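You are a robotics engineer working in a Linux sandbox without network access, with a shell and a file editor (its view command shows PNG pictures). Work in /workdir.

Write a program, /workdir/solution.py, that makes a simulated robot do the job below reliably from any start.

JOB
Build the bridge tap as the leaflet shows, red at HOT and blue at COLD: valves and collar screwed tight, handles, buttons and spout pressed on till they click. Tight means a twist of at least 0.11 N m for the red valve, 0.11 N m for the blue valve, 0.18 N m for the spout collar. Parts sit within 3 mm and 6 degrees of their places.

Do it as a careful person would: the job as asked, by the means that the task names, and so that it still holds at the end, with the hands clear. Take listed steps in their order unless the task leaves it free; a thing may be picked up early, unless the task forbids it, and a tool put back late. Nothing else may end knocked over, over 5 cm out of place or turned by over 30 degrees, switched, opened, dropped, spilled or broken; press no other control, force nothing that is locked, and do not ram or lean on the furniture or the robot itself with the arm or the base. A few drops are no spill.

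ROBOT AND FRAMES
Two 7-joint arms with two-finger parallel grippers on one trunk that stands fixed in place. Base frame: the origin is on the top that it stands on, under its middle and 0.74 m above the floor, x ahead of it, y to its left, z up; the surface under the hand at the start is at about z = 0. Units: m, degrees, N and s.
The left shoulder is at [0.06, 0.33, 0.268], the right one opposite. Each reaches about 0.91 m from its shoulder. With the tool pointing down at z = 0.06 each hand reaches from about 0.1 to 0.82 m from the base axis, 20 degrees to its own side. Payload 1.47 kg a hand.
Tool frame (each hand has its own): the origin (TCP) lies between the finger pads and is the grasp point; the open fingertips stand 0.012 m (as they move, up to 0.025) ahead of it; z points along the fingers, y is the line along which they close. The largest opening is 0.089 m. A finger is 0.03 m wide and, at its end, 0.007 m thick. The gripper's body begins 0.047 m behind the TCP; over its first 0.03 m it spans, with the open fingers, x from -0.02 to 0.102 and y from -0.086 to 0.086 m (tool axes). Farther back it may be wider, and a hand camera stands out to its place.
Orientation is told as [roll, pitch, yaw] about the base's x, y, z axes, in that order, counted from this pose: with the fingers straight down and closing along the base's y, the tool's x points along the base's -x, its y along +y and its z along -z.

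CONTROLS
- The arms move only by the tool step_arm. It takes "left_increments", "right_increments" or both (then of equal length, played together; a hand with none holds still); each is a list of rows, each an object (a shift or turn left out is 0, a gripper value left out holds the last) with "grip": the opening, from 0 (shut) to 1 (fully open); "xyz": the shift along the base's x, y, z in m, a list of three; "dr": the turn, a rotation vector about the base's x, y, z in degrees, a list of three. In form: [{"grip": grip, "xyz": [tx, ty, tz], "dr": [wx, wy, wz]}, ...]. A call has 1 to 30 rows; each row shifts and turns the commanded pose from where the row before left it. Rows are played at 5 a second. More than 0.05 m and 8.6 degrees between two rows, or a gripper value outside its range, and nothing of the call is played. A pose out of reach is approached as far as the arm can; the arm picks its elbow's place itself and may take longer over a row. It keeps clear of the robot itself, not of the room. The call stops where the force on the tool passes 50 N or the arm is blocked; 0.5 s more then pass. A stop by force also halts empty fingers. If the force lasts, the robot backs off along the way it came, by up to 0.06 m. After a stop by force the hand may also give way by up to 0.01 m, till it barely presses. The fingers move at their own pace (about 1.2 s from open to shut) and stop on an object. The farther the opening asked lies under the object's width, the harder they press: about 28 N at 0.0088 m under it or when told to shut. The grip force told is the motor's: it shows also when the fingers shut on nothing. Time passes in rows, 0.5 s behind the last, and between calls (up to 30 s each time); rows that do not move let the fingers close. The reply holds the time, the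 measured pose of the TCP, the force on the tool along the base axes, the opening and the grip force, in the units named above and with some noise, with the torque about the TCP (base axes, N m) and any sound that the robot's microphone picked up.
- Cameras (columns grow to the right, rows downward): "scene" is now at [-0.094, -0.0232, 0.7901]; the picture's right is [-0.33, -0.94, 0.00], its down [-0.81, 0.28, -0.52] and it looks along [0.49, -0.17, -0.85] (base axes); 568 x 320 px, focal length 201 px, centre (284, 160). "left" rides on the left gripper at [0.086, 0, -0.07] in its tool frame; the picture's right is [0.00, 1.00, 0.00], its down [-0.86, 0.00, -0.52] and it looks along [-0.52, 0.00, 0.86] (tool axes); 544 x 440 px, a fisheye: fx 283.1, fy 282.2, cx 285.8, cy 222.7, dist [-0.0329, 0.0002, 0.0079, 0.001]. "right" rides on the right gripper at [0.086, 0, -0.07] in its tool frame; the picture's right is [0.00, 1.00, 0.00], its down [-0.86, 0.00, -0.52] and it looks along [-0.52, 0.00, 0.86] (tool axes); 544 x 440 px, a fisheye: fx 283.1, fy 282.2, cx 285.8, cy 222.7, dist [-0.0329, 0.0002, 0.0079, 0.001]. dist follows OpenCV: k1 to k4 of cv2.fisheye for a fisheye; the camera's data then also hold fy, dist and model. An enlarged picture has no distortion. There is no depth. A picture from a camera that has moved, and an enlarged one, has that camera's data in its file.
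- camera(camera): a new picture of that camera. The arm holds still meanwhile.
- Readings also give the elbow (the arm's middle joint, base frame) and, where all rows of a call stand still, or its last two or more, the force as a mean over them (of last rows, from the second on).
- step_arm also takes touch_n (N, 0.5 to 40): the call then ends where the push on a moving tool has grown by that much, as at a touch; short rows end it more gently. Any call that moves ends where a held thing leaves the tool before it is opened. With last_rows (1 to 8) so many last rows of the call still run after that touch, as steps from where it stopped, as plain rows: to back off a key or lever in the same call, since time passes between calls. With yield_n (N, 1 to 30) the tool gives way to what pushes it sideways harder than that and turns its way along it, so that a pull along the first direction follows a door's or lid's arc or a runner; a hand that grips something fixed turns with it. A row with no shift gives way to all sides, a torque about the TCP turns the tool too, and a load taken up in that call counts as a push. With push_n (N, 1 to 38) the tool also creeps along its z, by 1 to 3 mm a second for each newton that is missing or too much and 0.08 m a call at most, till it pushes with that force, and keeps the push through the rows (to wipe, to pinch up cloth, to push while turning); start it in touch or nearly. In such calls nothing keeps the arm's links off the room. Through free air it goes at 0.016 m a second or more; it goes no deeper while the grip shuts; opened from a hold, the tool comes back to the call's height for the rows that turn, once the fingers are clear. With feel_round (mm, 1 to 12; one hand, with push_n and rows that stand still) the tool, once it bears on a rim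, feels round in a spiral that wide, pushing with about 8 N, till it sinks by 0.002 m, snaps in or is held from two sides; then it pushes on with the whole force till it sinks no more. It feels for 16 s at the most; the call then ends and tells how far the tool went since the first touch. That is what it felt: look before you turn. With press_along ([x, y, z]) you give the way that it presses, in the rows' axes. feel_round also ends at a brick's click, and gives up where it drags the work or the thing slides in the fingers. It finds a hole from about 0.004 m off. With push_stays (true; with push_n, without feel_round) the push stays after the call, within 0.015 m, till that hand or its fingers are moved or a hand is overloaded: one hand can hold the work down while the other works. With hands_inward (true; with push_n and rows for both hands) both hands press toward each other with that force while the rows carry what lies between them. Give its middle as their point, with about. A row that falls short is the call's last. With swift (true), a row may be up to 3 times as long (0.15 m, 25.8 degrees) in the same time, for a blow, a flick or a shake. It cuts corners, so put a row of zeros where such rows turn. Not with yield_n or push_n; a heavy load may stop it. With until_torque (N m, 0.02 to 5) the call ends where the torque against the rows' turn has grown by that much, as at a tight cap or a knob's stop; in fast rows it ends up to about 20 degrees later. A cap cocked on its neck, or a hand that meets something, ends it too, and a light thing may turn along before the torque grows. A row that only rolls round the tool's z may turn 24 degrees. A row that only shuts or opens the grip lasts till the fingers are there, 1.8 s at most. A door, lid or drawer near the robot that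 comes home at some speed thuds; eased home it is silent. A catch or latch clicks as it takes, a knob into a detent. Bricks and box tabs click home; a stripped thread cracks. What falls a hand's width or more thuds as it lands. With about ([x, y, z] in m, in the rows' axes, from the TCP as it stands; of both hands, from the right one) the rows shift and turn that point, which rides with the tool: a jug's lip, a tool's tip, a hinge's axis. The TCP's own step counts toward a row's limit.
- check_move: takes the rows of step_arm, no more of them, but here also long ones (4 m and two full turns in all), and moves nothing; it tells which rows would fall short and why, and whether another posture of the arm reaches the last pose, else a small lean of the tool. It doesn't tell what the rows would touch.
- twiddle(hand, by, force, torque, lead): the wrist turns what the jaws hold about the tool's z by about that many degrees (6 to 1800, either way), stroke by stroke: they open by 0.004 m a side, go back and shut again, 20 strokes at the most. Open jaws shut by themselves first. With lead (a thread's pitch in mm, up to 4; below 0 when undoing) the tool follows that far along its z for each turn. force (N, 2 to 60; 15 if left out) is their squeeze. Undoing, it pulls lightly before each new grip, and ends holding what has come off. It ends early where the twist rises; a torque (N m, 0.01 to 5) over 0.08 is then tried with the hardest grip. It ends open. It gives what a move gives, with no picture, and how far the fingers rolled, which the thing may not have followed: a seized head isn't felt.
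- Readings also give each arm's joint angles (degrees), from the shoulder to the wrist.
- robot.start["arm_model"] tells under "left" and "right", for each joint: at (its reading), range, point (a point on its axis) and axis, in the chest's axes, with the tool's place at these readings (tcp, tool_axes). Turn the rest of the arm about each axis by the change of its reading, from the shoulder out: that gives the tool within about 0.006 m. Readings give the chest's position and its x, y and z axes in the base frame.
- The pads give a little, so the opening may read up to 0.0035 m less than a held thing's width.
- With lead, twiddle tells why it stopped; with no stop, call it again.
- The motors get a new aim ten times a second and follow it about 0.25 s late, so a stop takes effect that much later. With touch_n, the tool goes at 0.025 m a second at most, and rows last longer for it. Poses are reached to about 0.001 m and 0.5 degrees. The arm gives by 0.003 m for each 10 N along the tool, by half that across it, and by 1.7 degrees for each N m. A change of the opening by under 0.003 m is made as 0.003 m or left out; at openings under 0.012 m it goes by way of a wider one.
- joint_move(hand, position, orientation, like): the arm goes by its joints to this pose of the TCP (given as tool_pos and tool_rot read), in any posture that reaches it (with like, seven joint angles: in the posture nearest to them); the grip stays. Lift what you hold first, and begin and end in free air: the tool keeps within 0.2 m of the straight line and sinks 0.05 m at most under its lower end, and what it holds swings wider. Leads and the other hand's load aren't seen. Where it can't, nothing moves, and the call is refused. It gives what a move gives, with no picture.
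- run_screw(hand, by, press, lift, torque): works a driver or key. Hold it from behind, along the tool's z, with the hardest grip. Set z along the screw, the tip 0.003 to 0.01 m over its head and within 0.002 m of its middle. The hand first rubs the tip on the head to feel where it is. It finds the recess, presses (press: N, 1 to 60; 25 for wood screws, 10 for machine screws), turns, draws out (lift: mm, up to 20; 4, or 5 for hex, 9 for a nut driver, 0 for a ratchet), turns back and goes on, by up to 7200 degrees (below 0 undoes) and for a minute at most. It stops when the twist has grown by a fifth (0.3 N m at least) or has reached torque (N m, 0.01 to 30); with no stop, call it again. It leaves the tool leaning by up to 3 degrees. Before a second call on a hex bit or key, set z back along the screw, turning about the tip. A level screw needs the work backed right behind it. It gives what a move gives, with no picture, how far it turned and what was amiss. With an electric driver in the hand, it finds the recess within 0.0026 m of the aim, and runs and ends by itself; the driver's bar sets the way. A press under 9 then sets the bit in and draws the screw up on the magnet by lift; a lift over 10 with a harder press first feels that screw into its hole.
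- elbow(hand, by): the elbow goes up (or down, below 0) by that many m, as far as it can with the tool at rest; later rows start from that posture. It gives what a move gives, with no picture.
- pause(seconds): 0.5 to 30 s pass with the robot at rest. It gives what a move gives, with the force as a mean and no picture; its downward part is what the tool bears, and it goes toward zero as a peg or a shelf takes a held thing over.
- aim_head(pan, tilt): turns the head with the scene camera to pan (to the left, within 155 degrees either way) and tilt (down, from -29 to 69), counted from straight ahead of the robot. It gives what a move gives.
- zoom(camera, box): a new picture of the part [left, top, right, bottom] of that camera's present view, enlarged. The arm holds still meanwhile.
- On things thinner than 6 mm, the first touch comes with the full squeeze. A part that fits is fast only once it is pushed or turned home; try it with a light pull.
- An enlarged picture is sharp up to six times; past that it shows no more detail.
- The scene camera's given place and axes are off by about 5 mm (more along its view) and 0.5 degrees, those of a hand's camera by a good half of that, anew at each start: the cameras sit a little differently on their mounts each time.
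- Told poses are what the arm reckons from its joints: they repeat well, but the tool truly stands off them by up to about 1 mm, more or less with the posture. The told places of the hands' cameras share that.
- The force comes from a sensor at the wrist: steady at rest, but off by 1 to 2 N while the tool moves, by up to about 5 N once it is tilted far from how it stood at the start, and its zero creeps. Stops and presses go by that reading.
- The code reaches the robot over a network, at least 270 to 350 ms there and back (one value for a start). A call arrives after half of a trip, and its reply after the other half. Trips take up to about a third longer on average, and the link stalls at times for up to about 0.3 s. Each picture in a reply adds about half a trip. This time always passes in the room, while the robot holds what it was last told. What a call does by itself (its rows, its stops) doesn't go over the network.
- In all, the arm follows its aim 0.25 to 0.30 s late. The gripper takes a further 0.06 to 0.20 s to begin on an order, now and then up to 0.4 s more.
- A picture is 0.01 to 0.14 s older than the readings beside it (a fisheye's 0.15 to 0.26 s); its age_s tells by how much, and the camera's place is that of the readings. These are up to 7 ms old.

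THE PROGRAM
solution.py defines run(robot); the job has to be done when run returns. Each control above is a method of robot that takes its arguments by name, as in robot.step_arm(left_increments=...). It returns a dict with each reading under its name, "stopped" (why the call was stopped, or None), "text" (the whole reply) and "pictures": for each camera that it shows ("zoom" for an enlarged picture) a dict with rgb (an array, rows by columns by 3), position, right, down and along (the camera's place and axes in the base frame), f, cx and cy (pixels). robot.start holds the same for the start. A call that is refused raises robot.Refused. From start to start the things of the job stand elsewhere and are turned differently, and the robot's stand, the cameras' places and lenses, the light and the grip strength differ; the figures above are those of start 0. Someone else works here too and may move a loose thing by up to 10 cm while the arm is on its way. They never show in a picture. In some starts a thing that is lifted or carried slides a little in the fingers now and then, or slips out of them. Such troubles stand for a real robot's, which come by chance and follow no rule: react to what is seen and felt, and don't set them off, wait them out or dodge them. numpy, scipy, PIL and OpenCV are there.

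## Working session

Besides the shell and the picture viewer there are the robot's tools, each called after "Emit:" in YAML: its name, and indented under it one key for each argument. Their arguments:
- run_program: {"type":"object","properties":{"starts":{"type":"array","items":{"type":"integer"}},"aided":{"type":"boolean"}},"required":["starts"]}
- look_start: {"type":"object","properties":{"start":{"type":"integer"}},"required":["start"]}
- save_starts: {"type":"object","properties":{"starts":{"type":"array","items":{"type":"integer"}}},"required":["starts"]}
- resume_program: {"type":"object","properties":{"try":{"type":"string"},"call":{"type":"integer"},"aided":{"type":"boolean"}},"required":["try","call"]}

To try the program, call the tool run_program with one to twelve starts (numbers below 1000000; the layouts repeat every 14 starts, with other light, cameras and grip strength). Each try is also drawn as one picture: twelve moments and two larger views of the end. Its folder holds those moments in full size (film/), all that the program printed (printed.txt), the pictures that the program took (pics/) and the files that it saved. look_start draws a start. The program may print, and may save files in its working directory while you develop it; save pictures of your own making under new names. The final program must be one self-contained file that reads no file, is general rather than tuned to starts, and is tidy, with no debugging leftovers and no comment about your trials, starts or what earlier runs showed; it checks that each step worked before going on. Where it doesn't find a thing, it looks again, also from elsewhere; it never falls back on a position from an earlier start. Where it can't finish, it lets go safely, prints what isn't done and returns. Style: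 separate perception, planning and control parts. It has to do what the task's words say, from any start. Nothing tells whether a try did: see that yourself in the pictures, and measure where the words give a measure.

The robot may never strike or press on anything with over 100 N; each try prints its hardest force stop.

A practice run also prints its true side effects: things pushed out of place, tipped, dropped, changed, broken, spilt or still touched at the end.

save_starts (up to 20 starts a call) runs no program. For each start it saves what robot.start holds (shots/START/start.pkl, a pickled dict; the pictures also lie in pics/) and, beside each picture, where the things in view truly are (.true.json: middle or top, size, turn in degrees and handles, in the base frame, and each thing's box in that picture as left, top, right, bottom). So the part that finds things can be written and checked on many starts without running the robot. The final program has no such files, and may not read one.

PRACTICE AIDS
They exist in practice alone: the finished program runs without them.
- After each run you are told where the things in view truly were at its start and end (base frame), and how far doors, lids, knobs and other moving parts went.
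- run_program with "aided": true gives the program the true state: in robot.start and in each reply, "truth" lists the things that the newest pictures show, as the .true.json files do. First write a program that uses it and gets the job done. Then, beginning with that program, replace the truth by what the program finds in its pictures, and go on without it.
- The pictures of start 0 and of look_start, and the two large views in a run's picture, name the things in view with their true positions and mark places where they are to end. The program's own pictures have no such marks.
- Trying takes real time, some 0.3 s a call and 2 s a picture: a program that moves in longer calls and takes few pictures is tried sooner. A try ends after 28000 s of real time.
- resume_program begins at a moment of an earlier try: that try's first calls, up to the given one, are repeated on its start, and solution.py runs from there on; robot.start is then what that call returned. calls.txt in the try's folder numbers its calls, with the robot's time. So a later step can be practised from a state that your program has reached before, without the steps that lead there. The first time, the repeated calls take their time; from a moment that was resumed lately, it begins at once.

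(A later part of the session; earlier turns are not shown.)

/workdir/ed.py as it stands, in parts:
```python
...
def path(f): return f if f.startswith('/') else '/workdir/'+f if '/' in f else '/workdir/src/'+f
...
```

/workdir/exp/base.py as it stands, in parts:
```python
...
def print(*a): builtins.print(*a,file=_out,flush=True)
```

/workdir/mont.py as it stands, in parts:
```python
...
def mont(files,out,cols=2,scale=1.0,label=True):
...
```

```bash
cd /workdir && cat src/h_control.py src/i_crew.py
```

```text
# ======================================================================
# CONTROL
# ======================================================================

FULL_GAP = 0.0888
SIDEWAYS_GIVE = np.array([0.0002, 0.0002, 0.0])


def camera_pose(picture):
    return pose(picture["position"], axes_from(picture["along"], picture["right"]))


class Link:
    """The line to the robot; it keeps the newest readings and counts the parts heard to click on and not pop off."""

    def __init__(self, robot):
        self.robot, self.readings, self.clicks = robot, dict(robot.start), 0
        self.hands = [Hand(self, side) for side in HANDS]

    def call(self, name, **arguments):
        try:
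            reply = getattr(self.robot, name)(**arguments)
        except self.robot.Refused as refusal:
            raise Refusal(f"{name} was refused: {refusal}") from None
        self.readings.update(reply)
        heard = str(reply.get("heard"))
        self.clicks += ("snap" in heard or "click" in heard) - ("pop" in heard)
        return reply


class Hand:
    """One arm with its gripper and its camera.

    target is the pose that the tool was last told, and load the thing that it holds, placed in the tool frame.
    """

    def __init__(self, link, side):
        self.link, self.side, self.load = link, side, None
        start = link.robot.start
        self.arm = Arm(start["arm_model"][side], pose(start["chest position"], np.transpose(start["chest axes"])))
        self.lens = start["pictures"][side]
        self.told_mount = inverse(self.tool) @ camera_pose(self.lens)
        self.mount, self.target = self.told_mount, self.tool

    def reading(self, name):
        return np.array(self.link.readings[f"{self.side}_{name}"], float)

    @property
    def tool(self):
        turn = Rotation.from_euler("xyz", self.reading("tool_rot"), degrees=True)
        return pose(self.reading("tool_pos"), turn.as_matrix() @ TOOL_DOWN)

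    @property
    def joints(self):
        return self.reading("joint angles")

    @property
    def gap(self):
        return float(self.reading("finger_gap"))

    @property
    def force(self):
        return self.reading("contact_force")

    @property
    def other(self):
        return next(hand for hand in self.link.hands if hand is not self)

    @property
    def spheres(self):
        return self.arm.spheres(self.joints, self.gap)

    @property
    def held(self):
        """The thing in the fingers, placed in the base frame."""
        return Thing(self.load.kind, self.tool @ self.load.place)

    @property
    def empty(self):
        return self.gap < 0.008

    def checked(self, reply, may_stop=False):
        """Whether a move was stopped; it is trouble if it may not be, or if the load is lost."""
        if self.load and (self.empty or "left the tool" in (reply["stopped"] or "")):
            raise Trouble(f"the {self.load.kind.name} slipped out of the fingers")
        if reply["stopped"] and not may_stop:
            raise Trouble(f"the {self.side} arm was stopped: {reply['stopped']}")
        return bool(reply["stopped"])

    def play(self, rows, **options):
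        """Plays rows; true if one of the options ended them."""
        return self.checked(self.link.call("step_arm", **{f"{self.side}_increments": rows}, **options), bool(options))

    def move(self, step, count=1, rest=0, **options):
        """Moves the tool by a step, as nudged takes it, in so many rows and then rests for some more."""
        row = {"xyz": (step[:3] / count).tolist(), "dr": np.degrees(step[3:] / count).tolist()}
        way = nudged(self.target, np.outer(np.linspace(0, 1, 400), step))
        self.target = way[-1]
        stopped = self.play([row] * count + [{}] * rest, **options)
        if stopped:
            self.target = way[np.linalg.norm((way - self.tool) * (0.1, 0.1, 0.1, 1), axis=(1, 2)).argmin()]
        return stopped

    def glide(self, goal, stride=0.02, **options):
        """Moves the tool straight to a pose."""
        lag = difference(self.target, self.tool)
        if np.linalg.norm(lag[:3]) > 0.005 or np.linalg.norm(lag[3:]) > np.radians(4):
            self.target = self.tool
        step = difference(goal, self.target)
        count = max(np.linalg.norm(step[:3]) / stride, np.degrees(np.linalg.norm(step[3:])) / 8)
        return self.move(step, int(np.clip(np.ceil(count), 1, 28)), **options)

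    def creep(self, goal, leeway=0.0):
        """Moves the tool gently to a pose; nothing should be in its way, unless within a leeway of that pose."""
        met = self.glide(goal, 0.005, touch_n=7)
        miss = np.linalg.norm((self.tool - goal)[:3, 3])
        if met and miss > leeway:
            raise Trouble(f"the {self.side} hand met something")
        if met:
            self.shift((backed(self.tool, 0.001) - self.target)[:3, 3])
        elif miss > 0.003:
            self.arm.balked.append(goal)
            raise Trouble(f"the {self.side} hand fell short")

    def shift(self, shift):
        self.move(np.r_[shift, 0, 0, 0], rest=2)

    def relieve(self):
        """Takes the strain off the tool, by telling it to be where it is."""
        if np.linalg.norm((self.tool - self.target)[:3, 3]) > 0.0012:
            self.shift((self.tool - self.target)[:3, 3])

    def lower(self, depth, slack):
        """Lowers the tool gently, giving way sideways where its load rubs; true if it got within slack of the depth."""
        zero, floor, heights, touched = self.force, self.tool[2, 3] - depth, [], False
        while self.tool[2, 3] > floor + 0.0012 and (len(heights) < 9 or heights[-9] - heights[-1] > 0.0015):
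            force = self.force - zero
            if touched or np.linalg.norm(force) > 2:
                self.shift(force * SIDEWAYS_GIVE - UP * np.clip((8 - force[2]) * 0.0004, -0.001, 0.0022))
                touched = False
            else:
                touched = self.glide(raised(self.target, floor - OVERSHOOT - self.target[2, 3]), 0.003, touch_n=3)
            heights.append(self.tool[2, 3])
        return self.tool[2, 3] < floor + slack

    def grip(self, gap, rest=0):
        self.play([{"grip": float(np.clip(gap / FULL_GAP, 0, 1))}] + [{}] * rest)

    def let_go(self, gap):
        """Eases the grip, so that the load settles, then opens and withdraws; gives the thing as it was let go."""
        self.relieve()
        thing, self.load = self.held, None
        for opening in (self.gap, self.gap + 0.003, gap):
            self.grip(opening, rest=1)
        self.creep(backed(self.target, 0.025))
        self.glide(backed(self.target, thing.kind.standoff - 0.025))
        return thing

    def swing(self, posture):
        """Goes by the joints to a posture; false if the arm took quite another one."""
        goal = self.arm.tool([posture])[0]
        with warnings.catch_warnings():
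            warnings.simplefilter("ignore")
            turn = Rotation.from_matrix(goal[:3, :3] @ TOOL_DOWN).as_euler("xyz", degrees=True)
        reply = self.link.call("joint_move", hand=self.side, position=goal[:3, 3].tolist(),
                               orientation=turn.tolist(), like=[float(q) for q in posture])
        self.target = goal
        self.checked(reply)
        return np.linalg.norm(self.spheres - self.arm.spheres(posture, self.gap), axis=1).max() < 0.07

    def follow(self, route, hop):
        """Follows a route in hops so short that the joints go straight; false if the arm strayed from it."""
        postures = [posture for a, b in zip(route, route[1:])
                    for posture in np.linspace(a, b, 2 + int(np.abs(b - a) @ JOINT_SWEEP / hop))[1:]]
        followed = all(self.swing(posture) for posture in postures)
        self.play([{}])
        return followed

    def press(self, zero):
        """Presses down harder and harder till something clicks or gives way; true if it met anything."""
        clicks, start, hardest = self.link.clicks, self.tool[:3, 3], 0.0
        for _ in range(22):
            force, went = self.force - zero, self.tool[:3, 3] - start
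            hardest, drift = max(hardest, force[2]), went * (1, 1, 0)
            gave_way = went[2] < -0.007 or np.linalg.norm(drift) > 0.005
            if self.link.clicks > clicks or np.linalg.norm(force) > 44 or gave_way:
                break
            self.shift(0.7 * force * SIDEWAYS_GIVE - 0.5 * drift - UP * (0.003 if force[2] < 10 else 0.0015))
        self.relieve()
        return self.link.clicks > clicks or hardest > 8

    def sweep(self, entry, near, contact, shift):
        """Comes to a thing by two poses, moves it by its top or from behind, and goes back the same way."""
        self.creep(near, 0.005)
        if near[2, 3] > contact[2, 3] + 0.005:
            self.glide(raised(contact, -0.006), 0.002, touch_n=4)
            self.glide(shifted(self.target, shift), 0.003, push_n=5, press_along=(-UP).tolist())
            self.glide(shifted(near, shift))
        else:
            self.glide(shifted(contact, shift), 0.003, touch_n=10)
        for T in (near, entry):
            self.glide(T, 0.005, touch_n=10)

    def turn(self, degrees, pitch, pace, **options):
        """Turns the tool clockwise about the vertical, following a thread; gives how far it went."""
        count, before = int(np.ceil(abs(degrees) / pace)), heading(self.tool[:3, 0])
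        step = np.array([0, 0, -pitch * degrees / 360, 0, 0, -np.radians(degrees)])
        self.move(step, count, 2 * (count == 1), **options)
        return degrees / 2 + wrap(before - heading(self.tool[:3, 0]) - degrees / 2)

    def pixel_of(self, point):
        """Where a point is in the fisheye picture."""
        x, y, z = apply(inverse(self.tool @ self.mount), point)
        off = np.arctan2(np.hypot(x, y), z)
        bent = off * (1 + sum(k * off ** (2 * n + 2) for n, k in enumerate(self.lens["dist"])))
        return np.array([self.lens["cx"], self.lens["cy"]]) + self.lens["f"] * bent * unit([x, y])

    def picture(self, centre, half):
        """An enlarged picture of a square of the fisheye picture."""
        centre = np.clip(centre, half, np.array(self.lens["rgb"].shape[1::-1]) - half)
        box = [int(v) for v in np.r_[centre - half, centre + half]]
        return self.link.call("zoom", camera=self.side, box=box)["pictures"]["zoom"]

    def zoom(self, centre, half):
        picture = self.picture(centre, half)
        tool, own = camera_pose(picture) @ inverse(self.told_mount), self.spheres
        own = own[np.linalg.norm(own[:, :3] - apply(tool, (0, 0, 0.01)), axis=1) > 0.04 + 0.3 * self.gap]
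        return View(picture, tool @ self.mount, np.vstack([own, self.other.spheres]),
                    [(fingers_shape(self.gap), tool)])

    def framing(self, point, radius):
        """The middle and half size of the square that shows what is within a radius of a point."""
        distance = np.linalg.norm(point - (self.tool @ self.mount)[:3, 3])
        return self.pixel_of(point), np.clip(self.lens["f"] * np.arctan(radius / distance), 40, 170)

    def look(self, point, radius):
        return self.zoom(*self.framing(point, radius))

    def look_about(self):
        """A view of most of what the camera can see."""
        centre, half = np.array([self.lens["cx"], self.lens["cy"]]), 0.35 * self.lens["f"]
        return stitched([self.zoom(centre + 0.97 * half * np.array(corner), half)
                         for corner in itertools.product((-1, 1), (-1, 1))])

    def calibrate(self):
        """Finds where the camera truly sits, from the look of the fingers; true if they were made out."""
        shots = []
        for gap in (FULL_GAP, 0.04, 0.016):
            self.grip(gap)
            self.play([{}])
            shots.append((self.picture(*self.framing(apply(self.tool, (0, 0, 0.005)), 0.03 + gap / 2)), self.gap))
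        mount, share = true_mount(self.told_mount, shots)
        if share > 0.7:
            self.mount = mount
        return share > 0.7


class Crew:
    """Moves the two arms through the world, one at a time while the other waits, and looks at things."""

    def __init__(self, robot):
        self.link, self.rng = Link(robot), np.random.default_rng(0)
        self.hands, scene = self.link.hands, robot.start["pictures"]["scene"]
        view = View(scene, camera_pose(scene), np.vstack([hand.spheres for hand in self.hands]))
        view.ground = tone_at_mast(view)
        self.world = World(np.array([hand.arm.shoulder * (1, 1, 0) for hand in self.hands]))
        self.world.learn_table(view)
        self.calibrated, self.hints, self.cells = set(), [], PLANE[::4, ::4].reshape(-1, 3)
        self.interest = handiness(self.world.table, self.cells)
        self.berths = {hand: self.berth_for(hand) for hand in self.hands}

    def berth_for(self, hand):
        return plan_berth(self.space(hand, FULL_GAP, hand.other.spheres), hand.joints, self.world.table)

    def space(self, hand, gap, other=None, load=None, without=None):
        """The free space of a hand; unless its spheres are given, the other arm is taken to be at its berth."""
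        other = hand.other.arm.spheres(self.berths[hand.other], hand.other.gap) if other is None else other
        return Space(hand.arm, other, self.world.blocks(without), gap, load, -1.0 if self.world.leaflet else 0.27)

    def travel(self, hand, posture):
        load = cover_of(*hand.load.screen) if hand.load else None
        for hop in (0.9, 0.5, 0.3, 0.2):
            route = self.space(hand, hand.gap, hand.other.spheres, load).route(hand.joints, posture, self.rng)
            if route is None:
                break
            with contextlib.suppress(Refusal):
                if hand.follow(route, hop):
                    return
        raise NoWay(f"the {hand.side} arm found no way")

    def parked(self, hand):
        return np.linalg.norm(hand.spheres - hand.arm.spheres(self.berths[hand], hand.gap), axis=1).max() < 0.07

    def park(self, hand):
        """Takes an arm to its berth, or to a new one if the way there is barred by now."""
        if not self.parked(hand):
            try:
                self.travel(hand, self.berths[hand])
            except NoWay:
                self.berths[hand] = self.berth_for(hand)
                self.travel(hand, self.berths[hand])

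    def send(self, hand, posture, gap=None):
        """Gets the other arm out of the way, sets the fingers and takes an arm to a posture."""
        self.park(hand.other)
        if gap is not None and gap < hand.gap:
            hand.grip(gap)
        self.travel(hand, posture)
        if gap is not None and gap > hand.gap + 0.002:
            hand.grip(gap)

    def visit(self, chains, gap, without=None):
        """Takes the hand that does it best to the start of one of these chains of tool poses; gives both."""
        plans = [(hand, *self.space(hand, gap, without=without).postures(chains, hand.joints)) for hand in self.hands]
        hand, postures, costs = min(plans, key=lambda plan: plan[2].min())
        if not np.isfinite(costs).any():
            raise NoWay("neither hand can get to the work")
        self.send(hand, postures[costs.argmin()], gap)
        return hand, chains[costs.argmin()]

    def go_looking(self, hands, eyes, cells, interest):
        """Takes one of the hands to where it sees most of interest; gives it and the cells in sight, or Nones."""
        screens, options = Obstacles(blocks_of(self.world.fixed) + MAST.blocks), []
        for hand in hands:
            space = self.space(hand, LOOKING_GAP)
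            gain, posture, seen = best_lookout(space, hand.joints, screens, eyes, cells, interest)
            options.append((gain * (0.9 if self.parked(hand) else 1), hand, posture, seen))
        for gain, hand, posture, seen in sorted(options, key=lambda option: -option[0]):
            with contextlib.suppress(NoWay):
                if gain > 0:
                    self.send(hand, posture, LOOKING_GAP)
                    if hand not in self.calibrated and hand.calibrate():
                        self.calibrated.add(hand)
                    return hand, seen
        return None, None

    def look_wide(self, hands, height):
        """A view of the part of the table that has been seen least, or None."""
        world, on = self.world, self.world.table.inside(self.cells) > 0.02
        hand, seen = self.go_looking(hands, world.table.cells(0.14) + UP * height, self.cells[on], self.interest[on])
        self.interest[on] *= self.rng.uniform(0.1, 1, on.sum()) if hand is None else 1 - 0.9 * seen
        self.interest = np.minimum(self.interest / self.interest[on].max(), 1)
        view = hand and hand.look_about()
        if view and world.learn_ground(view):
            world.learn_table(view)
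            return view
        return None

    def look_near(self, hands, point, radius, offsets):
        """A view of what is within a radius of a point on the table, from one of these offsets; or None."""
        around = [point + share * radius * level(way) for share in (0.15, 0.33, 0.65) for way in range(0, 360, 60)]
        cells = self.world.underfoot(np.array([point] + around))
        hand, seen = self.go_looking(hands, point + offsets, cells, np.repeat((4.0, 1.5, 0.7, 0.3), (1, 6, 6, 6)))
        return hand.look(point, radius) if hand and seen[0] else None

    def inspect(self, point):
        """The loose things that are seen around a point from near by."""
        ring = np.array([level(way) for way in self.rng.uniform(0, 60) + np.arange(0, 360, 60)])
        for height, reach in ((0.29, 0.06), (0.4, 0.15)):
            view = self.look_near(self.hands, point, 0.14, reach * ring + UP * height)
            if view:
                return self.world.update(view)
        return []

    def look_round(self, point, radius):
        """Views of what is within a radius of a point on the table, from up to three sides."""
        views = []
        for side in self.rng.uniform(0, 120) + np.array([0, 120, 240]):
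            offsets = np.array([(height + radius) * (UP + 0.55 * level(side + off))
                                for height in (0.15, 0.24) for off in (0, -35, 35)])
            views.append(self.look_near(self.hands, point, radius, offsets))
        return [view for view in views if view]

    def read_labels(self):
        """Looks at the four corners of the tap's base, where its labels may be."""
        world, turn = self.world, self.rng.uniform(0, 60)
        corners = apply(world.tap.place, [LABEL * (x, y, 1) for x in (-1, 1) for y in (-1, 1)])
        eyes = np.array([corners.mean(0) + UP * 0.42 + 0.05 * level(turn + 60 * k) for k in range(6)])
        hand, _ = self.go_looking(self.hands, eyes, corners, np.ones(4))
        view = hand and hand.look(corners.mean(0), 0.2)
        if view and world.learn_ground(view):
            world.read_labels([view])

    def survey(self):
        """Finds the tap, the leaflet and as many of the other things as can be found."""
        world, views = self.world, []
        for count in range(8):
            view = self.look_wide([self.hands[count]] if count < 2 else self.hands, 0.5)
            if view:
                views = views[-2:] + [view]
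            if world.tap is None and count >= 1:
                world.find_fixtures(views)
            while world.tap and views:
                world.update(views.pop(0))
            if world.tap and not world.hot:
                self.read_labels()
            if world.hot and (count >= 3 or not world.missing()):
                break
        if not world.hot:
            raise Trouble("the tap with its labels was not found")
        if not world.known(SPOUT):
            with contextlib.suppress(Trouble):
                self.locate(SPOUT, looks=3)

    def wonder_about(self, point):
        """Makes the next search go to the surroundings of a point first."""
        self.hints = [point * (1, 1, 0)]
        self.interest = 0.05 + np.exp(-(np.linalg.norm(self.cells - point * (1, 1, 0), axis=1) / 0.2) ** 2)

    def verify(self, thing):
        """A thing as it is seen from near by, and from several sides if it may have fallen; or None."""
        found = [new for new in self.inspect(thing.middle) if new.kind is thing.kind]
        best = max(found, key=lambda new: new.trust - 4 * apart(new.middle, thing.middle), default=None)
        if not self.world.upset(thing):
            return best
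        best = best or thing
        return self.world.reconsider(self.look_round(best.middle, thing.kind.shape.radius + 0.035), best)

    def locate(self, kind, choice=0, looks=14):
        """A loose thing of a kind, freshly seen from near by."""
        world, checked = self.world, []
        for count in range(looks):
            known = world.known(kind)
            hints = self.hints + [thing.middle for thing in world.loose if thing.kind is kind.bed or thing.trust < 1]
            hints = [hint for hint in hints if all(apart(hint, point) > 0.05 for point in checked)]
            if known:
                thing = known[choice % len(known) if known[-1].trust > 1 else 0]
                found = self.verify(thing)
                if found:
                    self.hints = []
                    return found
                self.wonder_about(thing.middle)
                thing.trust -= 1
                if thing.trust < -0.5:
                    world.forget(thing)
            elif hints and count % 3 != 1:
                checked.append(hints[0])
                self.inspect(hints[0])
            else:
                view = self.look_wide(self.hands, 0.5 if count < 5 else 0.36)
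                if count >= 4:
                    world.fallen.add(kind)
                if view:
                    world.update(view)
        raise Trouble(f"the {kind.name} was not found")
```

```bash
cd /workdir && cat src/j_job.py
```

```text
# ======================================================================
# THE JOB
# ======================================================================

ATTEMPTS = 9
PLAY, LEAST_PLAY = 0.012, 0.007
CLEAR = 0.035
# Where a part is aimed, one try after another: mm off its seat along the line of sight and across it.
AIMS = ((0, 0), (0, 0), (-1.4, 0), (1.4, 0), (0, 1.2), (0, -1.2))


def matched(kind, T, model):
    """The pose model, turned about its axis as near to T as the look of a thing of this kind allows."""
    off = heading((model[:3, :3].T @ T[:3, :3])[:, 0])
    return model @ turned(UP, off - wrap(off, kind.period) if kind.period > 60 else off)


class Porter:
    """Picks parts up, carries them and puts them down on the table."""

    def __init__(self, crew):
        self.crew, self.world, self.hands = crew, crew.world, crew.hands
        self.feet, self.sweeps = np.vstack([np.zeros(3), self.world.feet]), 0

    def obstacles(self, girth, without=None):
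        """What stands on the table, with the robot's feet as posts of some radius."""
        things = [thing for thing in self.world.things if thing is not without]
        return Obstacles(blocks_of(things) + [(pose(foot), (0, 0, 0.3), girth) for foot in self.feet])

    def spots(self, avoid):
        return free_spots(self.world.table, self.obstacles(0.13), self.world.tap.place[:3, 3], self.feet, avoid)

    def transfers(self, thing, holds, goal_sets, rise, fine):
        """The ways in which the hands can take a thing to the first set of goals that is within their reach."""
        for goals in goal_sets:
            found = []
            for hand, hold in itertools.product(self.hands, holds):
                gap = hold.width + (LEAST_PLAY if fine else PLAY)
                spaces = self.crew.space(hand, gap), self.crew.space(hand, gap, None, finger_cover(hold.least), thing)
                found.append((hand, plan_transfer(*spaces, hand.joints, thing, hold, goals, rise, fine)))
            if any(transfer.hold for _, transfer in found):
                return found
        return []

    def found_again(self, hand, thing):
        """A thing as the hand above it sees it, or None; as it was seen last, if the tap hides it from there."""
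        view = hand.look(thing.middle, max(0.07, thing.kind.shape.radius))
        if share_seen(view, thing, self.world.built) < 0.5 * share_seen(view, thing, []):
            return thing
        if self.world.upset(thing):
            seen = self.world.reconsider([view], thing)
        else:
            found = [seen for seen in self.world.update(view) if seen.kind is thing.kind]
            seen = min(found, key=lambda seen: apart(seen.middle, thing.middle), default=None)
        if seen is None or apart(seen.middle, thing.middle) > (0.05 if seen.trust > 1 else 0.012):
            self.crew.wonder_about(thing.middle)
            return None
        return seen

    def as_planned(self, hand, seen, thing, transfer):
        """Whether a thing that is seen anew can still be taken as was planned."""
        if np.linalg.norm(seen.middle - thing.middle) > 0.012 or angle(seen.place[:3, 2], thing.place[:3, 2]) > 15:
            return False
        seen.place = matched(seen.kind, thing.place, seen.place)
        return self.crew.space(hand, transfer.gap).hand_clearance((seen.place @ transfer.grasp)[None])[0] > -0.0012

    def pick(self, hand, thing, transfer):
        """Takes a thing up."""
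        tool, hold = thing.place @ transfer.grasp, transfer.hold
        hand.glide(backed(tool, thing.kind.standoff))
        hand.creep(tool, 0.003)
        hand.grip(0)
        if not hold.fits(hand.gap):
            hand.grip(transfer.gap)
            self.world.fallen.add(thing.kind)
            raise Trouble(f"the {thing.kind.name} did not come between the fingers as it should")
        self.world.forget(thing)
        place = inverse(hand.tool) @ thing.place
        place[1, 3] = inverse(transfer.grasp)[1, 3]
        hand.load = Thing(thing.kind, place)
        way, out = thing.place[:3, 2] if thing.place[2, 2] > 0.8 else UP, way_out(thing, self.world.tap)
        if out.any():
            hand.creep(shifted(hand.target, out))
        hand.glide(shifted(hand.target, way * HOVER), 0.012)
        self.look_at_load(hand)

    def look_at_load(self, hand, view=None):
        """Finds how a part sits in the fingers now; true if it was made out."""
        held = hand.held
        view = view or hand.look(apply(held.place, UP * 0.02) if held.kind is SPOUT else held.middle, 0.045)
        tool = view.screens[0][1]
        thing, share = in_fingers(view, Thing(held.kind, tool @ hand.load.place), tool)
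        if share > 0.5:
            hand.load = Thing(held.kind, inverse(tool) @ thing.place)
        return share > 0.5

    def carry(self, hand, goals, rise, gap, graces=(0, 0.002, 0.004)):
        """Takes a held part to above one of the goals, or to above one that is higher by a grace; gives it."""
        space = self.crew.space(hand, gap, load=finger_cover(hand.gap))
        for grace in graces:
            lifted = pose(UP * grace) @ goals
            goal, posture, _ = plan_placing(space, hand.joints, hand.load.kind, inverse(hand.load.place), lifted, rise)
            if goal is not None:
                self.crew.send(hand, posture)
                return goal
        raise NoWay(f"the {hand.load.kind.name} cannot be set down as it is held")

    def put_down(self, hand, goals, gap, graces=(0, 0.002, 0.004)):
        """Sets a held part on the table; the way there is planned anew if it has swung in the fingers."""
        for _ in range(3):
            goal, axis = self.carry(hand, goals, HOVER, gap, graces), hand.load.place[:3, 2]
            known = self.look_at_load(hand)
            if angle(axis, hand.load.place[:3, 2]) < 10:
                break
        tool = goal @ inverse(hand.load.place)
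        hand.glide(raised(tool, 0.02), 0.02 if known else 0.005, touch_n=3)
        hand.glide(raised(tool, -0.006 - apply(goal, hand.load.kind.shape.cloud)[:, 2].min()), 0.003, touch_n=2.5)
        thing = hand.let_go(gap)
        self.world.loose.append(Thing(thing.kind, thing.place, 1.0))
        if thing.place[2, 2] < 0.95 or not known:
            self.world.fallen.add(thing.kind)

    def dislodge(self, thing):
        """Moves a thing that cannot be gripped clear of its neighbours, with the shut fingertips."""
        shifts = clearing_shifts(thing, self.obstacles(0.07, thing), self.world.table)
        for shift, chains in ways_to_shift(thing, shifts, self.sweeps):
            with contextlib.suppress(NoWay):
                hand, chain = self.crew.visit(chains, 0, thing)
                self.sweeps += 1
                seen = self.found_again(hand, thing)
                if seen and apart(seen.middle, thing.middle) < 0.012:
                    self.world.fallen.add(thing.kind)
                    hand.sweep(*(shifted(T, seen.middle - thing.middle) for T in chain[:3]), shift)
                    seen.place = shifted(seen.place, shift)
                return
        raise NoWay(f"the {thing.kind.name} cannot be reached")

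    def recover(self):
        """Gets the hands free and clear of things, and sets down what they still hold."""
        for hand in self.hands:
            for _ in range(3):
                with contextlib.suppress(Trouble):
                    self.free(hand)
                    break

    def free(self, hand):
        load, hand.load = hand.load, None
        hand.play([{}] * 5)
        if load and hand.empty:
            self.world.fallen.add(load.kind)
            self.crew.wonder_about(hand.tool[:3, 3])
        elif load:
            hand.load = load
        elif hand.reading("grasp_force") > 5 and not hand.empty:
            hand.grip(hand.gap + LEAST_PLAY)
        for _ in range(1 if hand.load else 3):
            if self.crew.space(hand, 0).hand_clearance(hand.tool[None])[0] < 0.015:
                hand.glide(raised(hand.tool, HOVER) if hand.load else backed(hand.tool, 0.04), 0.005, touch_n=15)
        if hand.load:
            self.unload(hand)

    def unload(self, hand):
        """Puts a held part down: in a pose that it can keep, or else as it hangs when the tool points down."""
        self.look_at_load(hand)
        kind, spots, gap = hand.load.kind, self.spots(np.zeros(3)), hand.gap + PLAY
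        for goals in put_downs(kind, spots):
            with contextlib.suppress(NoWay):
                return self.put_down(hand, goals, gap)
        hanging = poses_at(kind.shape, spots, [TOOL_DOWN @ hand.load.place[:3, :3]])
        self.put_down(hand, hanging, gap, (0, 0.004, 0.01, 0.02))


class Step:
    """One step of the leaflet: a part is fetched, set on its seat and made fast.

    handled tells whether the part has been in a hand, screwed how far it was turned, and setbacks
    what has come of each way to fetch it, so that another is taken the next time.
    """

    def __init__(self, porter, seat):
        self.porter, self.crew, self.world = porter, porter.crew, porter.world
        self.seat, self.kind, self.clicks = seat, seat.kind, porter.crew.link.clicks
        self.handled, self.tight, self.screwed, self.vain_presses, self.resets = False, False, 0.0, 0, 0
        self.setbacks = collections.Counter()

    @property
    def mounted(self):
        return self.world.mounted.get(self.seat)

    @property
    def fast(self):
        return self.tight or self.seat.clicks and self.crew.link.clicks > self.clicks

    def do(self):
        """Does the step, and tries again where something goes wrong."""
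        for attempt in range(ATTEMPTS):
            try:
                if self.handled:
                    self.review()
                if not self.mounted:
                    self.bring(attempt)
                if self.seat.pitch and not self.fast:
                    self.screw()
                if self.seat.clicks and not self.fast:
                    self.press()
                return
            except Trouble as trouble:
                last = trouble
                print(f"Setback with the {self.seat.name}: {trouble}.")
                self.porter.recover()
        raise last

    # ---- Fetching ----

    def bring(self, attempt):
        """Fetches the part and sets it on its seat; if it cannot go there at once, it is first moved elsewhere."""
        porter, seen = self.porter, None
        for _ in range(8):
            thing, seen = seen or self.crew.locate(self.kind, attempt), None
            self.world.unsure = []
            hand, transfer, direct = self.choose(thing)
            if hand is None:
                porter.dislodge(thing)
                continue
            self.setbacks[hand, direct] += 0.7
            self.crew.send(hand, transfer.posture, transfer.gap)
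            seen = porter.found_again(hand, thing)
            if seen and porter.as_planned(hand, seen, thing, transfer):
                porter.pick(hand, seen, transfer)
                self.handled = True
                if direct:
                    return self.insert(hand, transfer)
                porter.put_down(hand, transfer.goals, transfer.gap)
                self.setbacks.update({(either, False): 2 for either in porter.hands})
                seen = None
        raise Trouble(f"the {self.kind.name} could not be picked up")

    def to_seat(self, thing, fine):
        """The ways to take a thing to the seat."""
        seat = self.seat
        goals = alike(self.kind, self.world.seat_pose(seat, seat.carried - OVERSHOOT))
        return self.porter.transfers(thing, self.kind.holds[:1], [goals], seat.mouth + CLEAR - seat.carried, fine)

    def to_table(self, thing, fine):
        """The ways to take a thing to a free spot; the spout is laid so that it can go on from there, if it can be."""
        kind, spots = self.kind, self.porter.spots(thing.middle)
        goal_sets = list(put_downs(kind, spots, 0.007 if fine and kind.falls else 0.0005))
        if kind is SPOUT:
            handy = (T for T in goal_sets[0] if T[2, 1] * thing.place[2, 1] > -0.5
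                     and any(transfer.cost < 6 for _, transfer in self.to_seat(Thing(kind, T), False)))
            goal_sets.insert(0, np.array(list(itertools.islice(handy, 12))))
        return self.porter.transfers(thing, kind.holds, goal_sets, HOVER, fine)

    def to_open(self, thing):
        """The ways to pinch a small thing as it lies, and to take it to a free spot."""
        goals = poses_at(self.kind.shape, self.porter.spots(thing.middle), [thing.place[:3, :3]], 0.005)
        return self.porter.transfers(thing, [] if self.kind.bed else [pinch_on(thing)], [goals], HOVER, True)

    def choose(self, thing, directs=(True, False)):
        """The hand and the transfer for a thing, and whether it goes to its seat or to a free spot; or Nones."""
        best, least, detour = (None, None, None), np.inf, 5 if self.kind is SPOUT else 2.2
        for fine, direct in itertools.product((False, True), directs):
            extra = {hand: 1.5 * fine + detour * (not direct) + self.setbacks[hand, direct] for hand in self.crew.hands}
            if least < min(extra.values()) + 1.3:
                continue
            for hand, transfer in (self.to_seat if direct else self.to_table)(thing, fine):
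                cost = transfer.cost + extra[hand] + 10 * bool(transfer.hold and transfer.goals[0, 2, 2] < -0.9)
                if cost < least:
                    best, least = (hand, transfer, direct), cost
        if best[0] is None and False in directs:
            options = [(hand, transfer, False) for hand, transfer in self.to_open(thing) if transfer.hold]
            return min(options, key=lambda option: option[1].cost + self.setbacks[option[0], False], default=best)
        return best

    # ---- Setting in ----

    def aim(self, hand, offset):
        """Lines the held part up just above its seat, or an offset from there; gives how much higher the seat seems."""
        seat, world = self.seat, self.world
        for _ in range(4):
            mouth = world.seat_pose(seat, seat.mouth)[:3, 3]
            view = hand.look((hand.held.place[:3, 3] + mouth) / 2 + UP * 0.006, 0.055)
            if not self.porter.look_at_load(hand, view) and not self.porter.look_at_load(hand):
                raise Trouble(f"the {self.kind.name} was not made out in the fingers")
            rise, share = world.align(view, seat, [hand.held.screen])
            if share <= 0.4:
                rise, share = world.align(hand.look(mouth, 0.11), seat, [hand.held.screen])
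            if share <= 0.4:
                raise Trouble("the tap was not made out")
            goal = matched(self.kind, hand.held.place, world.seat_pose(seat, seat.mouth + rise + 0.012))
            goal = shifted(goal, spin(UP, heading(mouth - view.eye)) @ np.r_[offset, 0] * MM)
            step = difference(goal, hand.held.place)
            hand.glide(goal @ inverse(hand.load.place), 0.01)
            if np.linalg.norm(step[:3]) < 0.003 and np.linalg.norm(step[3:]) < np.radians(3):
                break
        return rise

    def set_in(self, hand, hold, rise):
        """Lowers the held part, and presses it home if it clicks and is held firmly; true if it went in.

        A part that is not held firmly must not bear on anything on the way, as it would tip in the fingers and jam.
        """
        seat, zero = self.seat, hand.force
        if not hand.lower(hand.held.place[2, 3] - rise - seat.carried, 0.0045 if hold.firm and seat.clicks else 0.002):
            return False
        if hold.firm:
            return not seat.clicks or hand.press(zero)
        return (hand.force - zero)[2] < 5 or hand.held.place[2, 3] - rise < seat.carried + 0.0005

    def insert(self, hand, transfer):
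        """Takes the held part to its seat and leaves it there.

        A part that is not held firmly also counts as in if its seat guides it to one place from different starts.
        """
        seat, tries = self.seat, []
        self.porter.carry(hand, transfer.goals, seat.mouth + CLEAR - seat.carried, transfer.gap)
        hand.creep(raised(hand.target, -0.012))
        for offset in AIMS:
            rise = self.aim(hand, offset)
            start = hand.target[:3, 3]
            if self.set_in(hand, transfer.hold, rise):
                break
            end = hand.tool[:3, 3]
            if any(apart(start, a) > 0.001 and np.linalg.norm(end - b) < 0.0006 for a, b in tries):
                break
            tries += [] if transfer.hold.firm else [(start, end)]
            hand.relieve()
            hand.glide(raised(hand.target, start[2] - hand.target[2, 3]), 0.005)
        else:
            raise Trouble(f"the {seat.name} did not go in")
        if seat.carried > seat.rest + 0.002:
            hand.glide(raised(hand.target, seat.rest - seat.carried), 0.002, touch_n=2.5)
        self.world.unsure = [hand.held]
        hand.let_go(transfer.gap)
        self.check(hand)

    # ---- Checking ----

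    def see(self, hand):
        """The part on the seat as a hand sees it from where it is, or None.

        If it sits right, it counts as mounted from then on.
        """
        world, seat, kind = self.world, self.seat, self.kind
        height = seat.home if self.fast else max(seat.home, seat.rest - self.screwed / 360 * seat.pitch)
        meant = Thing(kind, world.seat_pose(seat, height))
        world.mounted.pop(seat, None)
        view = hand.look(meant.middle, 0.11) if kind is SPOUT else hand.look(apply(meant.place, UP * 0.015), 0.06)
        rise, _ = world.align(view, seat, [meant.screen])
        thing = world.on_seat(view, seat, rise) or (meant if self.fast else None)
        world.unsure, leeway = [thing or meant], 0.009 if kind is SPOUT else 0.003
        if thing and seat.home - leeway < thing.place[2, 3] < height + leeway and angle(thing.place[:3, 2], UP) < 6:
            self.accept(pose(meant.place[:3, 3], axes_from(UP, thing.place[:3, 0])))
        return thing

    def accept(self, place):
        """Counts the part as mounted at a pose, unless it is the spout and does not point as on the leaflet."""
        swivel = wrap(heading(place[:3, 0]) - heading(self.world.seat_pose(self.seat, 0)[:3, 0]))
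        if self.kind is not SPOUT or abs(swivel) < 5.5:
            self.world.mounted[self.seat], self.world.unsure = Thing(self.kind, place), []

    def check(self, hand):
        """Makes sure that the part sits right."""
        thing = self.see(hand)
        if not self.mounted:
            raise Trouble(f"the {self.seat.name} " + ("does not sit right" if thing else "is not on its seat"))

    def hover(self, place, point, gap):
        """Takes a hand to above a point of a thing, upright if it can; gives it and the pose that touches the point."""
        first = self.crew.rng.uniform(0, 60)
        for leans in ([0], [-25, 25], [-45, 45]):
            turns = np.arange(0, 360, 90) if any(leans) else first + np.arange(0, 360, 60)
            tools = [touching(apply(place, point), axes) for axes in leant(place, leans, turns)]
            with contextlib.suppress(NoWay):
                hand, chain = self.crew.visit([[raised(T, HOVER), raised(T, 0.003)] for T in tools], gap)
                return hand, raised(chain[0], -HOVER)
        raise NoWay(f"neither hand can get above the {self.seat.name}")

    def review(self):
        """After trouble: looks at the seat anew, and lifts a part that is askew there and sets it in again."""
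        place = self.world.seat_pose(self.seat, self.seat.mouth)
        thing = self.see(self.hover(place, UP * (self.kind.height + 0.005), 0.05)[0])
        if thing is None:
            self.handled, self.screwed = False, 0.0
            self.world.fallen.add(self.kind)
            if self.kind is SPOUT:
                self.world.unsure = []
            return
        if not self.mounted and (self.fast or self.screwed > 180):
            self.accept(thing.place)
        if not self.mounted or self.vain_presses >= 2:
            self.reset(thing)

    def reset(self, thing):
        """Lifts a part that is askew on its seat and sets it in again.

        If the fingers cannot right it, or if that was tried in vain, it is put on the table to be fetched anew.
        """
        directs = (True, False) if self.kind.holds[0].firm and self.resets % 2 == 0 else (False,)
        thing.trust, self.vain_presses, self.resets, self.world.unsure = 1.0, 0, self.resets + 1, []
        self.world.mounted.pop(self.seat, None)
        self.world.loose.append(thing)
        self.world.fallen.add(self.kind)
        try:
            hand, transfer, direct = self.choose(thing, directs)
            if hand is None:
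                raise NoWay(f"the {self.seat.name} is askew and cannot be gripped")
            self.crew.send(hand, transfer.posture, transfer.gap)
            self.porter.pick(hand, thing, transfer)
        except Trouble:
            self.world.forget(thing)
            self.world.unsure = [thing]
            raise
        self.clicks = self.crew.link.clicks
        if direct:
            self.insert(hand, transfer)
        else:
            self.porter.put_down(hand, transfer.goals, transfer.gap)

    # ---- Making fast ----

    def grips(self):
        """The tool poses from which the part on its seat can be turned."""
        height, step = (0.0225, 60) if self.kind.period else (0.01, 20)
        return np.array([from_above(self.mounted.place @ turned(UP, turn), height, self.kind.holds[0].least)
                         for turn in range(0, 360, step)])

    def screw(self):
        """Screws the part tight, stroke by stroke."""
        crew, gap = self.crew, self.kind.holds[0].width + 0.009
        plans = [(hand, *plan_strokes(crew.space(hand, gap), hand.joints, self.grips(), self.kind.standoff))
                 for hand in crew.hands]
        hand, _, posture, stroke = min(plans, key=lambda plan: plan[1])
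        if posture is None:
            raise NoWay(f"the {self.seat.name} cannot be reached for turning")
        crew.send(hand, posture, gap)
        self.check(hand)
        grip = max(self.grips(), key=lambda T: T[:3, 0] @ hand.tool[:3, 0])
        if not self.kind.period:
            grip = pose(grip[:3, 3], axes_from(-UP, hand.tool[:3, 0]))
        hand.glide(raised(grip, 0.035))
        hand.creep(grip)
        while not self.tight:
            went = self.stroke(hand, stroke)
            hand.grip(gap)
            if not self.tight:
                hand.turn(-went, 0, 24)
        hand.glide(raised(hand.target, self.kind.standoff), 0.01)
        self.check(hand)

    def stroke(self, hand, stroke):
        """Grips the part and turns it through a stroke or till it is tight: briskly at first, by feel near the end."""
        seat, zero, went, before = self.seat, hand.reading("moment")[2], 0.0, self.screwed
        thread = (seat.rest - seat.home) / seat.pitch * 360
        if before > thread + 400:
            self.screwed = 0.0
            raise Trouble(f"the {seat.name} does not get tight")
        hand.grip(0)
        if not self.kind.holds[0].fits(hand.gap):
            raise Trouble(f"the {seat.name} was not gripped as it should be")
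        twist, easy = 0.0, 4
        while went < stroke - 2.5 and not self.tight:
            free = min(stroke, thread - 60 - before) - went
            if free > 15 and easy >= 4:
                went, easy = went + hand.turn(free, seat.pitch, 20, until_torque=0.1), 0
            else:
                step = 5 if twist < 0.05 else 3 if twist < seat.tight else 1.2
                went += hand.turn(min(stroke - went, step), seat.pitch, 20)
                twist = hand.reading("moment")[2] - zero
                easy = easy + 1 if twist < 0.05 else 0
            self.screwed, self.tight = before + went, twist > 2.4 * seat.tight
        return went

    def press(self):
        """Presses the part home with the shut fingertips."""
        summit = np.array([SUMMIT[0] if self.kind is SPOUT else 0, 0, self.kind.height])
        hand, tool = self.hover(self.mounted.place, summit, 0)
        self.check(hand)
        tool, zero = touching(apply(self.mounted.place, summit), tool[:3, :3]), hand.force
        hand.glide(raised(tool, 0.015))
        hand.glide(raised(tool, -0.008), 0.003, touch_n=4)
        hand.press(zero)
        hand.glide(raised(tool, HOVER))
        self.check(hand)
        if not self.fast:
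            self.vain_presses += 1
            raise Trouble(f"the {self.seat.name} did not click")


def run(robot):
    todo, crew = list(SEATS), None
    try:
        crew = Crew(robot)
        crew.survey()
        while todo:
            Step(Porter(crew), todo[0]).do()
            todo.pop(0)
        print("The tap is built.")
    except Trouble as trouble:
        print(f"Stopped because {trouble}. Not done: {', '.join(seat.name for seat in todo)}.")
    for hand in crew.hands if crew else ():
        with contextlib.suppress(Trouble):
            crew.park(hand)
```

```bash
cd /workdir && for s in 139 140 147; do echo "== $s"; grep -n '"grip": 0.0\|grip.: 0' runs/065_start$s/calls.txt | head -5; done; head -50 runs/065_start147/calls.txt | cut -c1-220
```

```text
== 139
== 140
== 147
1 5.0 s joint_move
2 7.5 s joint_move
3 8.5 s step_arm
4 10.6 s step_arm
5 12.3 s joint_move
6 13.9 s joint_move
7 14.9 s step_arm
8 17.0 s step_arm
9 18.0 s step_arm
10 18.3 s zoom
11 20.3 s step_arm
12 21.3 s step_arm
13 21.6 s zoom
14 23.4 s step_arm
15 24.5 s step_arm
16 24.8 s zoom
17 26.3 s zoom
18 26.8 s zoom
19 27.2 s zoom
20 27.7 s zoom
21 31.1 s joint_move
22 32.9 s joint_move
23 33.9 s step_arm
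24 35.9 s step_arm
25 38.3 s joint_move
26 40.5 s joint_move
27 41.5 s step_arm
28 43.5 s step_arm
29 44.6 s step_arm
30 44.9 s zoom
31 46.9 s step_arm
32 47.9 s step_arm
33 48.2 s zoom
34 50.0 s step_arm
35 51.1 s step_arm
36 51.4 s zoom
37 53.0 s zoom
38 53.5 s zoom
39 53.9 s zoom
40 54.3 s zoom
41 67.4 s joint_move
42 70.9 s joint_move
43 72.0 s step_arm
44 72.3 s zoom
45 76.9 s joint_move
46 79.7 s joint_move
47 82.4 s joint_move
48 84.3 s step_arm
49 86.8 s joint_move
50 89.8 s joint_move
```

```bash
cd /workdir && cat > t83.py <<'E'
import sys,re
for r in sys.argv[1:]:
    L=[l.split() for l in open(f'runs/{r}/calls.txt')]
    s=''.join({'zoom':'z','step_arm':'s','joint_move':'j'}.get(l[3],'?') for l in L)
    for m in re.finditer('zs{6,9}j',s):
        a,b=m.span()
        print(r,a+1,b,[round(float(L[k][1])-float(L[k-1][1]),1) for k in range(a+1,b)],'t',L[a][1], 'next', s[b:b+30])
E
python3 t83.py 065_start139 065_start140 065_start147; ls runs/065_start147/pics | grep png | tr '\n' ' ' | cut -c1-900
```

```text
065_start139 153 162 [2.7, 2.8, 1.7, 1.3, 1.7, 1.8, 1.5, 2.2, 1.3] t 289.4 next jszjjsszsssszjjjjjsszszsssssss
065_start139 466 475 [1.6, 2.9, 1.7, 1.7, 1.9, 2.7, 1.9, 1.7, 1.3] t 852.1 next jszsjjszsjjjszsjjjjszjjjjsszss
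065_start140 82 91 [2.8, 2.9, 1.9, 1.4, 1.5, 2.0, 1.6, 2.0, 1.4] t 158.1 next jszjjsjjjjsszsssszjjjjjsszszss
065_start140 207 216 [2.9, 2.7, 2.0, 1.3, 1.6, 1.9, 1.7, 2.4, 1.5] t 392.9 next jjszjjsszsssssssjjjsszsjszjjjs
065_start140 225 233 [3.5, 3.7, 2.1, 1.8, 1.9, 2.1, 2.5, 1.4] t 427.0 next jjsszsjszjjjsszsssszjjjjsszszs
065_start147 55 64 [2.6, 3.6, 1.8, 2.0, 1.8, 2.7, 1.8, 2.0, 1.3] t 96.0 next jjjszjjjjsszsssszjjjjjjjszssss
065_start147 90 99 [2.8, 2.7, 1.8, 1.3, 1.4, 1.9, 1.4, 2.4, 1.3] t 160.8 next jjszjjjsjjjjsszsssszjjjjjsszsz
065_start147 214 223 [3.0, 2.6, 1.8, 1.3, 1.4, 2.0, 1.5, 2.5, 1.5] t 389.7 next jjszjjjsszsssszjjjjsszszssssss
000_left.png 000_right.png 000_scene.png 012_zoom.png 016_zoom.png 019_zoom.png 020_zoom.png 022_zoom.png 023_zoom.png 024_zoom.png 037_zoom.png 040_zoom.png 044_zoom.png 045_zoom.png 046_zoom.png 047_zoom.png 048_zoom.png 053_zoom.png 068_zoom.png 086_zoom.png 095_zoom.png 101_zoom.png 112_zoom.png 127_zoom.png 140_zoom.png 146_zoom.png 155_zoom.png 157_zoom.png 167_zoom.png 176_zoom.png 226_zoom.png 231_zoom.png 239_zoom.png 244_zoom.png 252_zoom.png 266_zoom.png 272_zoom.png 278_zoom.png 285_zoom.png 287_zoom.png 297_zoom.png 310_zoom.png 417_zoom.png 421_zoom.png 430_zoom.png 435_zoom.png 442_zoom.png 444_zoom.png 457_zoom.png 463_zoom.png 472_zoom.png 477_zoom.png 492_zoom.png 494_zoom.png 503_zoom.png 508_zoom.png 513_zoom.png 518_zoom.png 525_zoom.png 527_zoom.png 545_zoom.png 550_zoom.png 556_zoom.png 561_zoom.png 574_zoom.png 576_zoom.png 600_zoom.png 604_zoom.png 617_zoom.png 6
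```

```bash
cd /workdir && cat mont.py; cat runs/065_start147/pics/053_zoom.json | head -40; grep zoom runs/065_start147/calls.txt | head -30 | tr '\n' ';'; grep -n "def fits" -B12 -A5 src/*.py
```

```text
import sys,cv2,numpy as np
def mont(files,out,cols=2,scale=1.0,label=True):
    ims=[cv2.imread(f) if isinstance(f,str) else f for f in files]
    ims=[cv2.resize(i,None,fx=scale,fy=scale,interpolation=cv2.INTER_CUBIC if scale>1 else cv2.INTER_AREA) for i in ims]
    h=max(i.shape[0] for i in ims);w=max(i.shape[1] for i in ims)
    rows=(len(ims)+cols-1)//cols
    M=np.zeros((rows*h,cols*w,3),np.uint8)
    for k,i in enumerate(ims):
        y,x=k//cols*h,k%cols*w
        M[y:y+i.shape[0],x:x+i.shape[1]]=i
        if label and isinstance(files[k],str): cv2.putText(M,files[k].split('/')[-1],(x+3,y+12),0,0.4,(0,255,255),1)
    cv2.imwrite(out,M)
if __name__=='__main__':
    mont(sys.argv[4:],sys.argv[1],int(sys.argv[2]),float(sys.argv[3]))
{"position": [0.1757, -0.0303, 0.3027], "right": [-0.0004, 1.0, -0.0042], "down": [1.0, 0.0004, 0.0007], "along": [0.0007, -0.0042, -1.0], "f": 465.7, "cx": 359.8, "cy": 394.2, "age_s": 0.225}10 18.3 s zoom;13 21.6 s zoom;16 24.8 s zoom;17 26.3 s zoom;18 26.8 s zoom;19 27.2 s zoom;20 27.7 s zoom;30 44.9 s zoom;33 48.2 s zoom;36 51.4 s zoom;37 53.0 s zoom;38 53.5 s zoom;39 53.9 s zoom;40 54.3 s zoom;44 72.3 s zoom;55 96.0 s zoom;69 122.0 s zoom;76 134.4 s zoom;81 145.1 s zoom;90 160.8 s zoom;103 185.7 s zoom;114 208.2 s zoom;119 217.5 s zoom;127 229.3 s zoom;129 231.7 s zoom;138 245.7 s zoom;146 261.5 s zoom;191 345.3 s zoom;195 352.7 s zoom;202 369.0 s zoom;src/b_parts.py-107-    least and width. They close along the y of one of the frames, or square to the part's axis if there are none.
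src/b_parts.py-108-    A firm hold lets the part be pressed home in the fingers. Where a shape is given, the pads keep off
src/b_parts.py-109-    all of it that stands out beyond their opening.
src/b_parts.py-110-    """
src/b_parts.py-111-    least: float
src/b_parts.py-112-    width: float
src/b_parts.py-113-    line: np.ndarray
src/b_parts.py-114-    cover: int
src/b_parts.py-115-    frames: tuple = ()
src/b_parts.py-116-    firm: bool = True
src/b_parts.py-117-    shape: Shape = None
src/b_parts.py-118-
src/b_parts.py:119:    def fits(self, gap):
src/b_parts.py-120-        """Whether fingers that have shut to this opening hold the part as they should."""
src/b_parts.py-121-        return self.least - 0.004 < gap < self.width + 0.0025
src/b_parts.py-122-
src/b_parts.py-123-
src/b_parts.py-124-def about_axis(*turns):
```

```bash
cd /workdir && cat > t84.py <<'E'
import sys,glob,os
from mont import mont
import cv2
def pics(r):
    L=[l.split() for l in open(f'runs/{r}/calls.txt')]
    z=[int(l[0]) for l in L if l[3]=='zoom']
    P=sorted(glob.glob(f'runs/{r}/pics/*_zoom.png'),key=lambda p:int(os.path.basename(p).split('_')[0]))
    return dict(zip(z,P))
ims=[]
for spec in sys.argv[1:]:
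    r,c,b,a=spec.split(':')
    d=pics(r);ks=sorted(d);i=ks.index(int(c))
    for k in ks[i-int(b):i+int(a)+1]:
        im=cv2.resize(cv2.imread(d[k]),(380,380),interpolation=cv2.INTER_AREA)
        cv2.putText(im,f'{r[4:]} call {k}',(3,14),0,0.5,(0,255,255),1)
        ims.append(im)
mont(ims,'m.png',4,1.0)
E
python3 t84.py 065_start147:55:1:2 065_start139:466:1:2 065_start140:207:1:2
```

```text
(no output)
```

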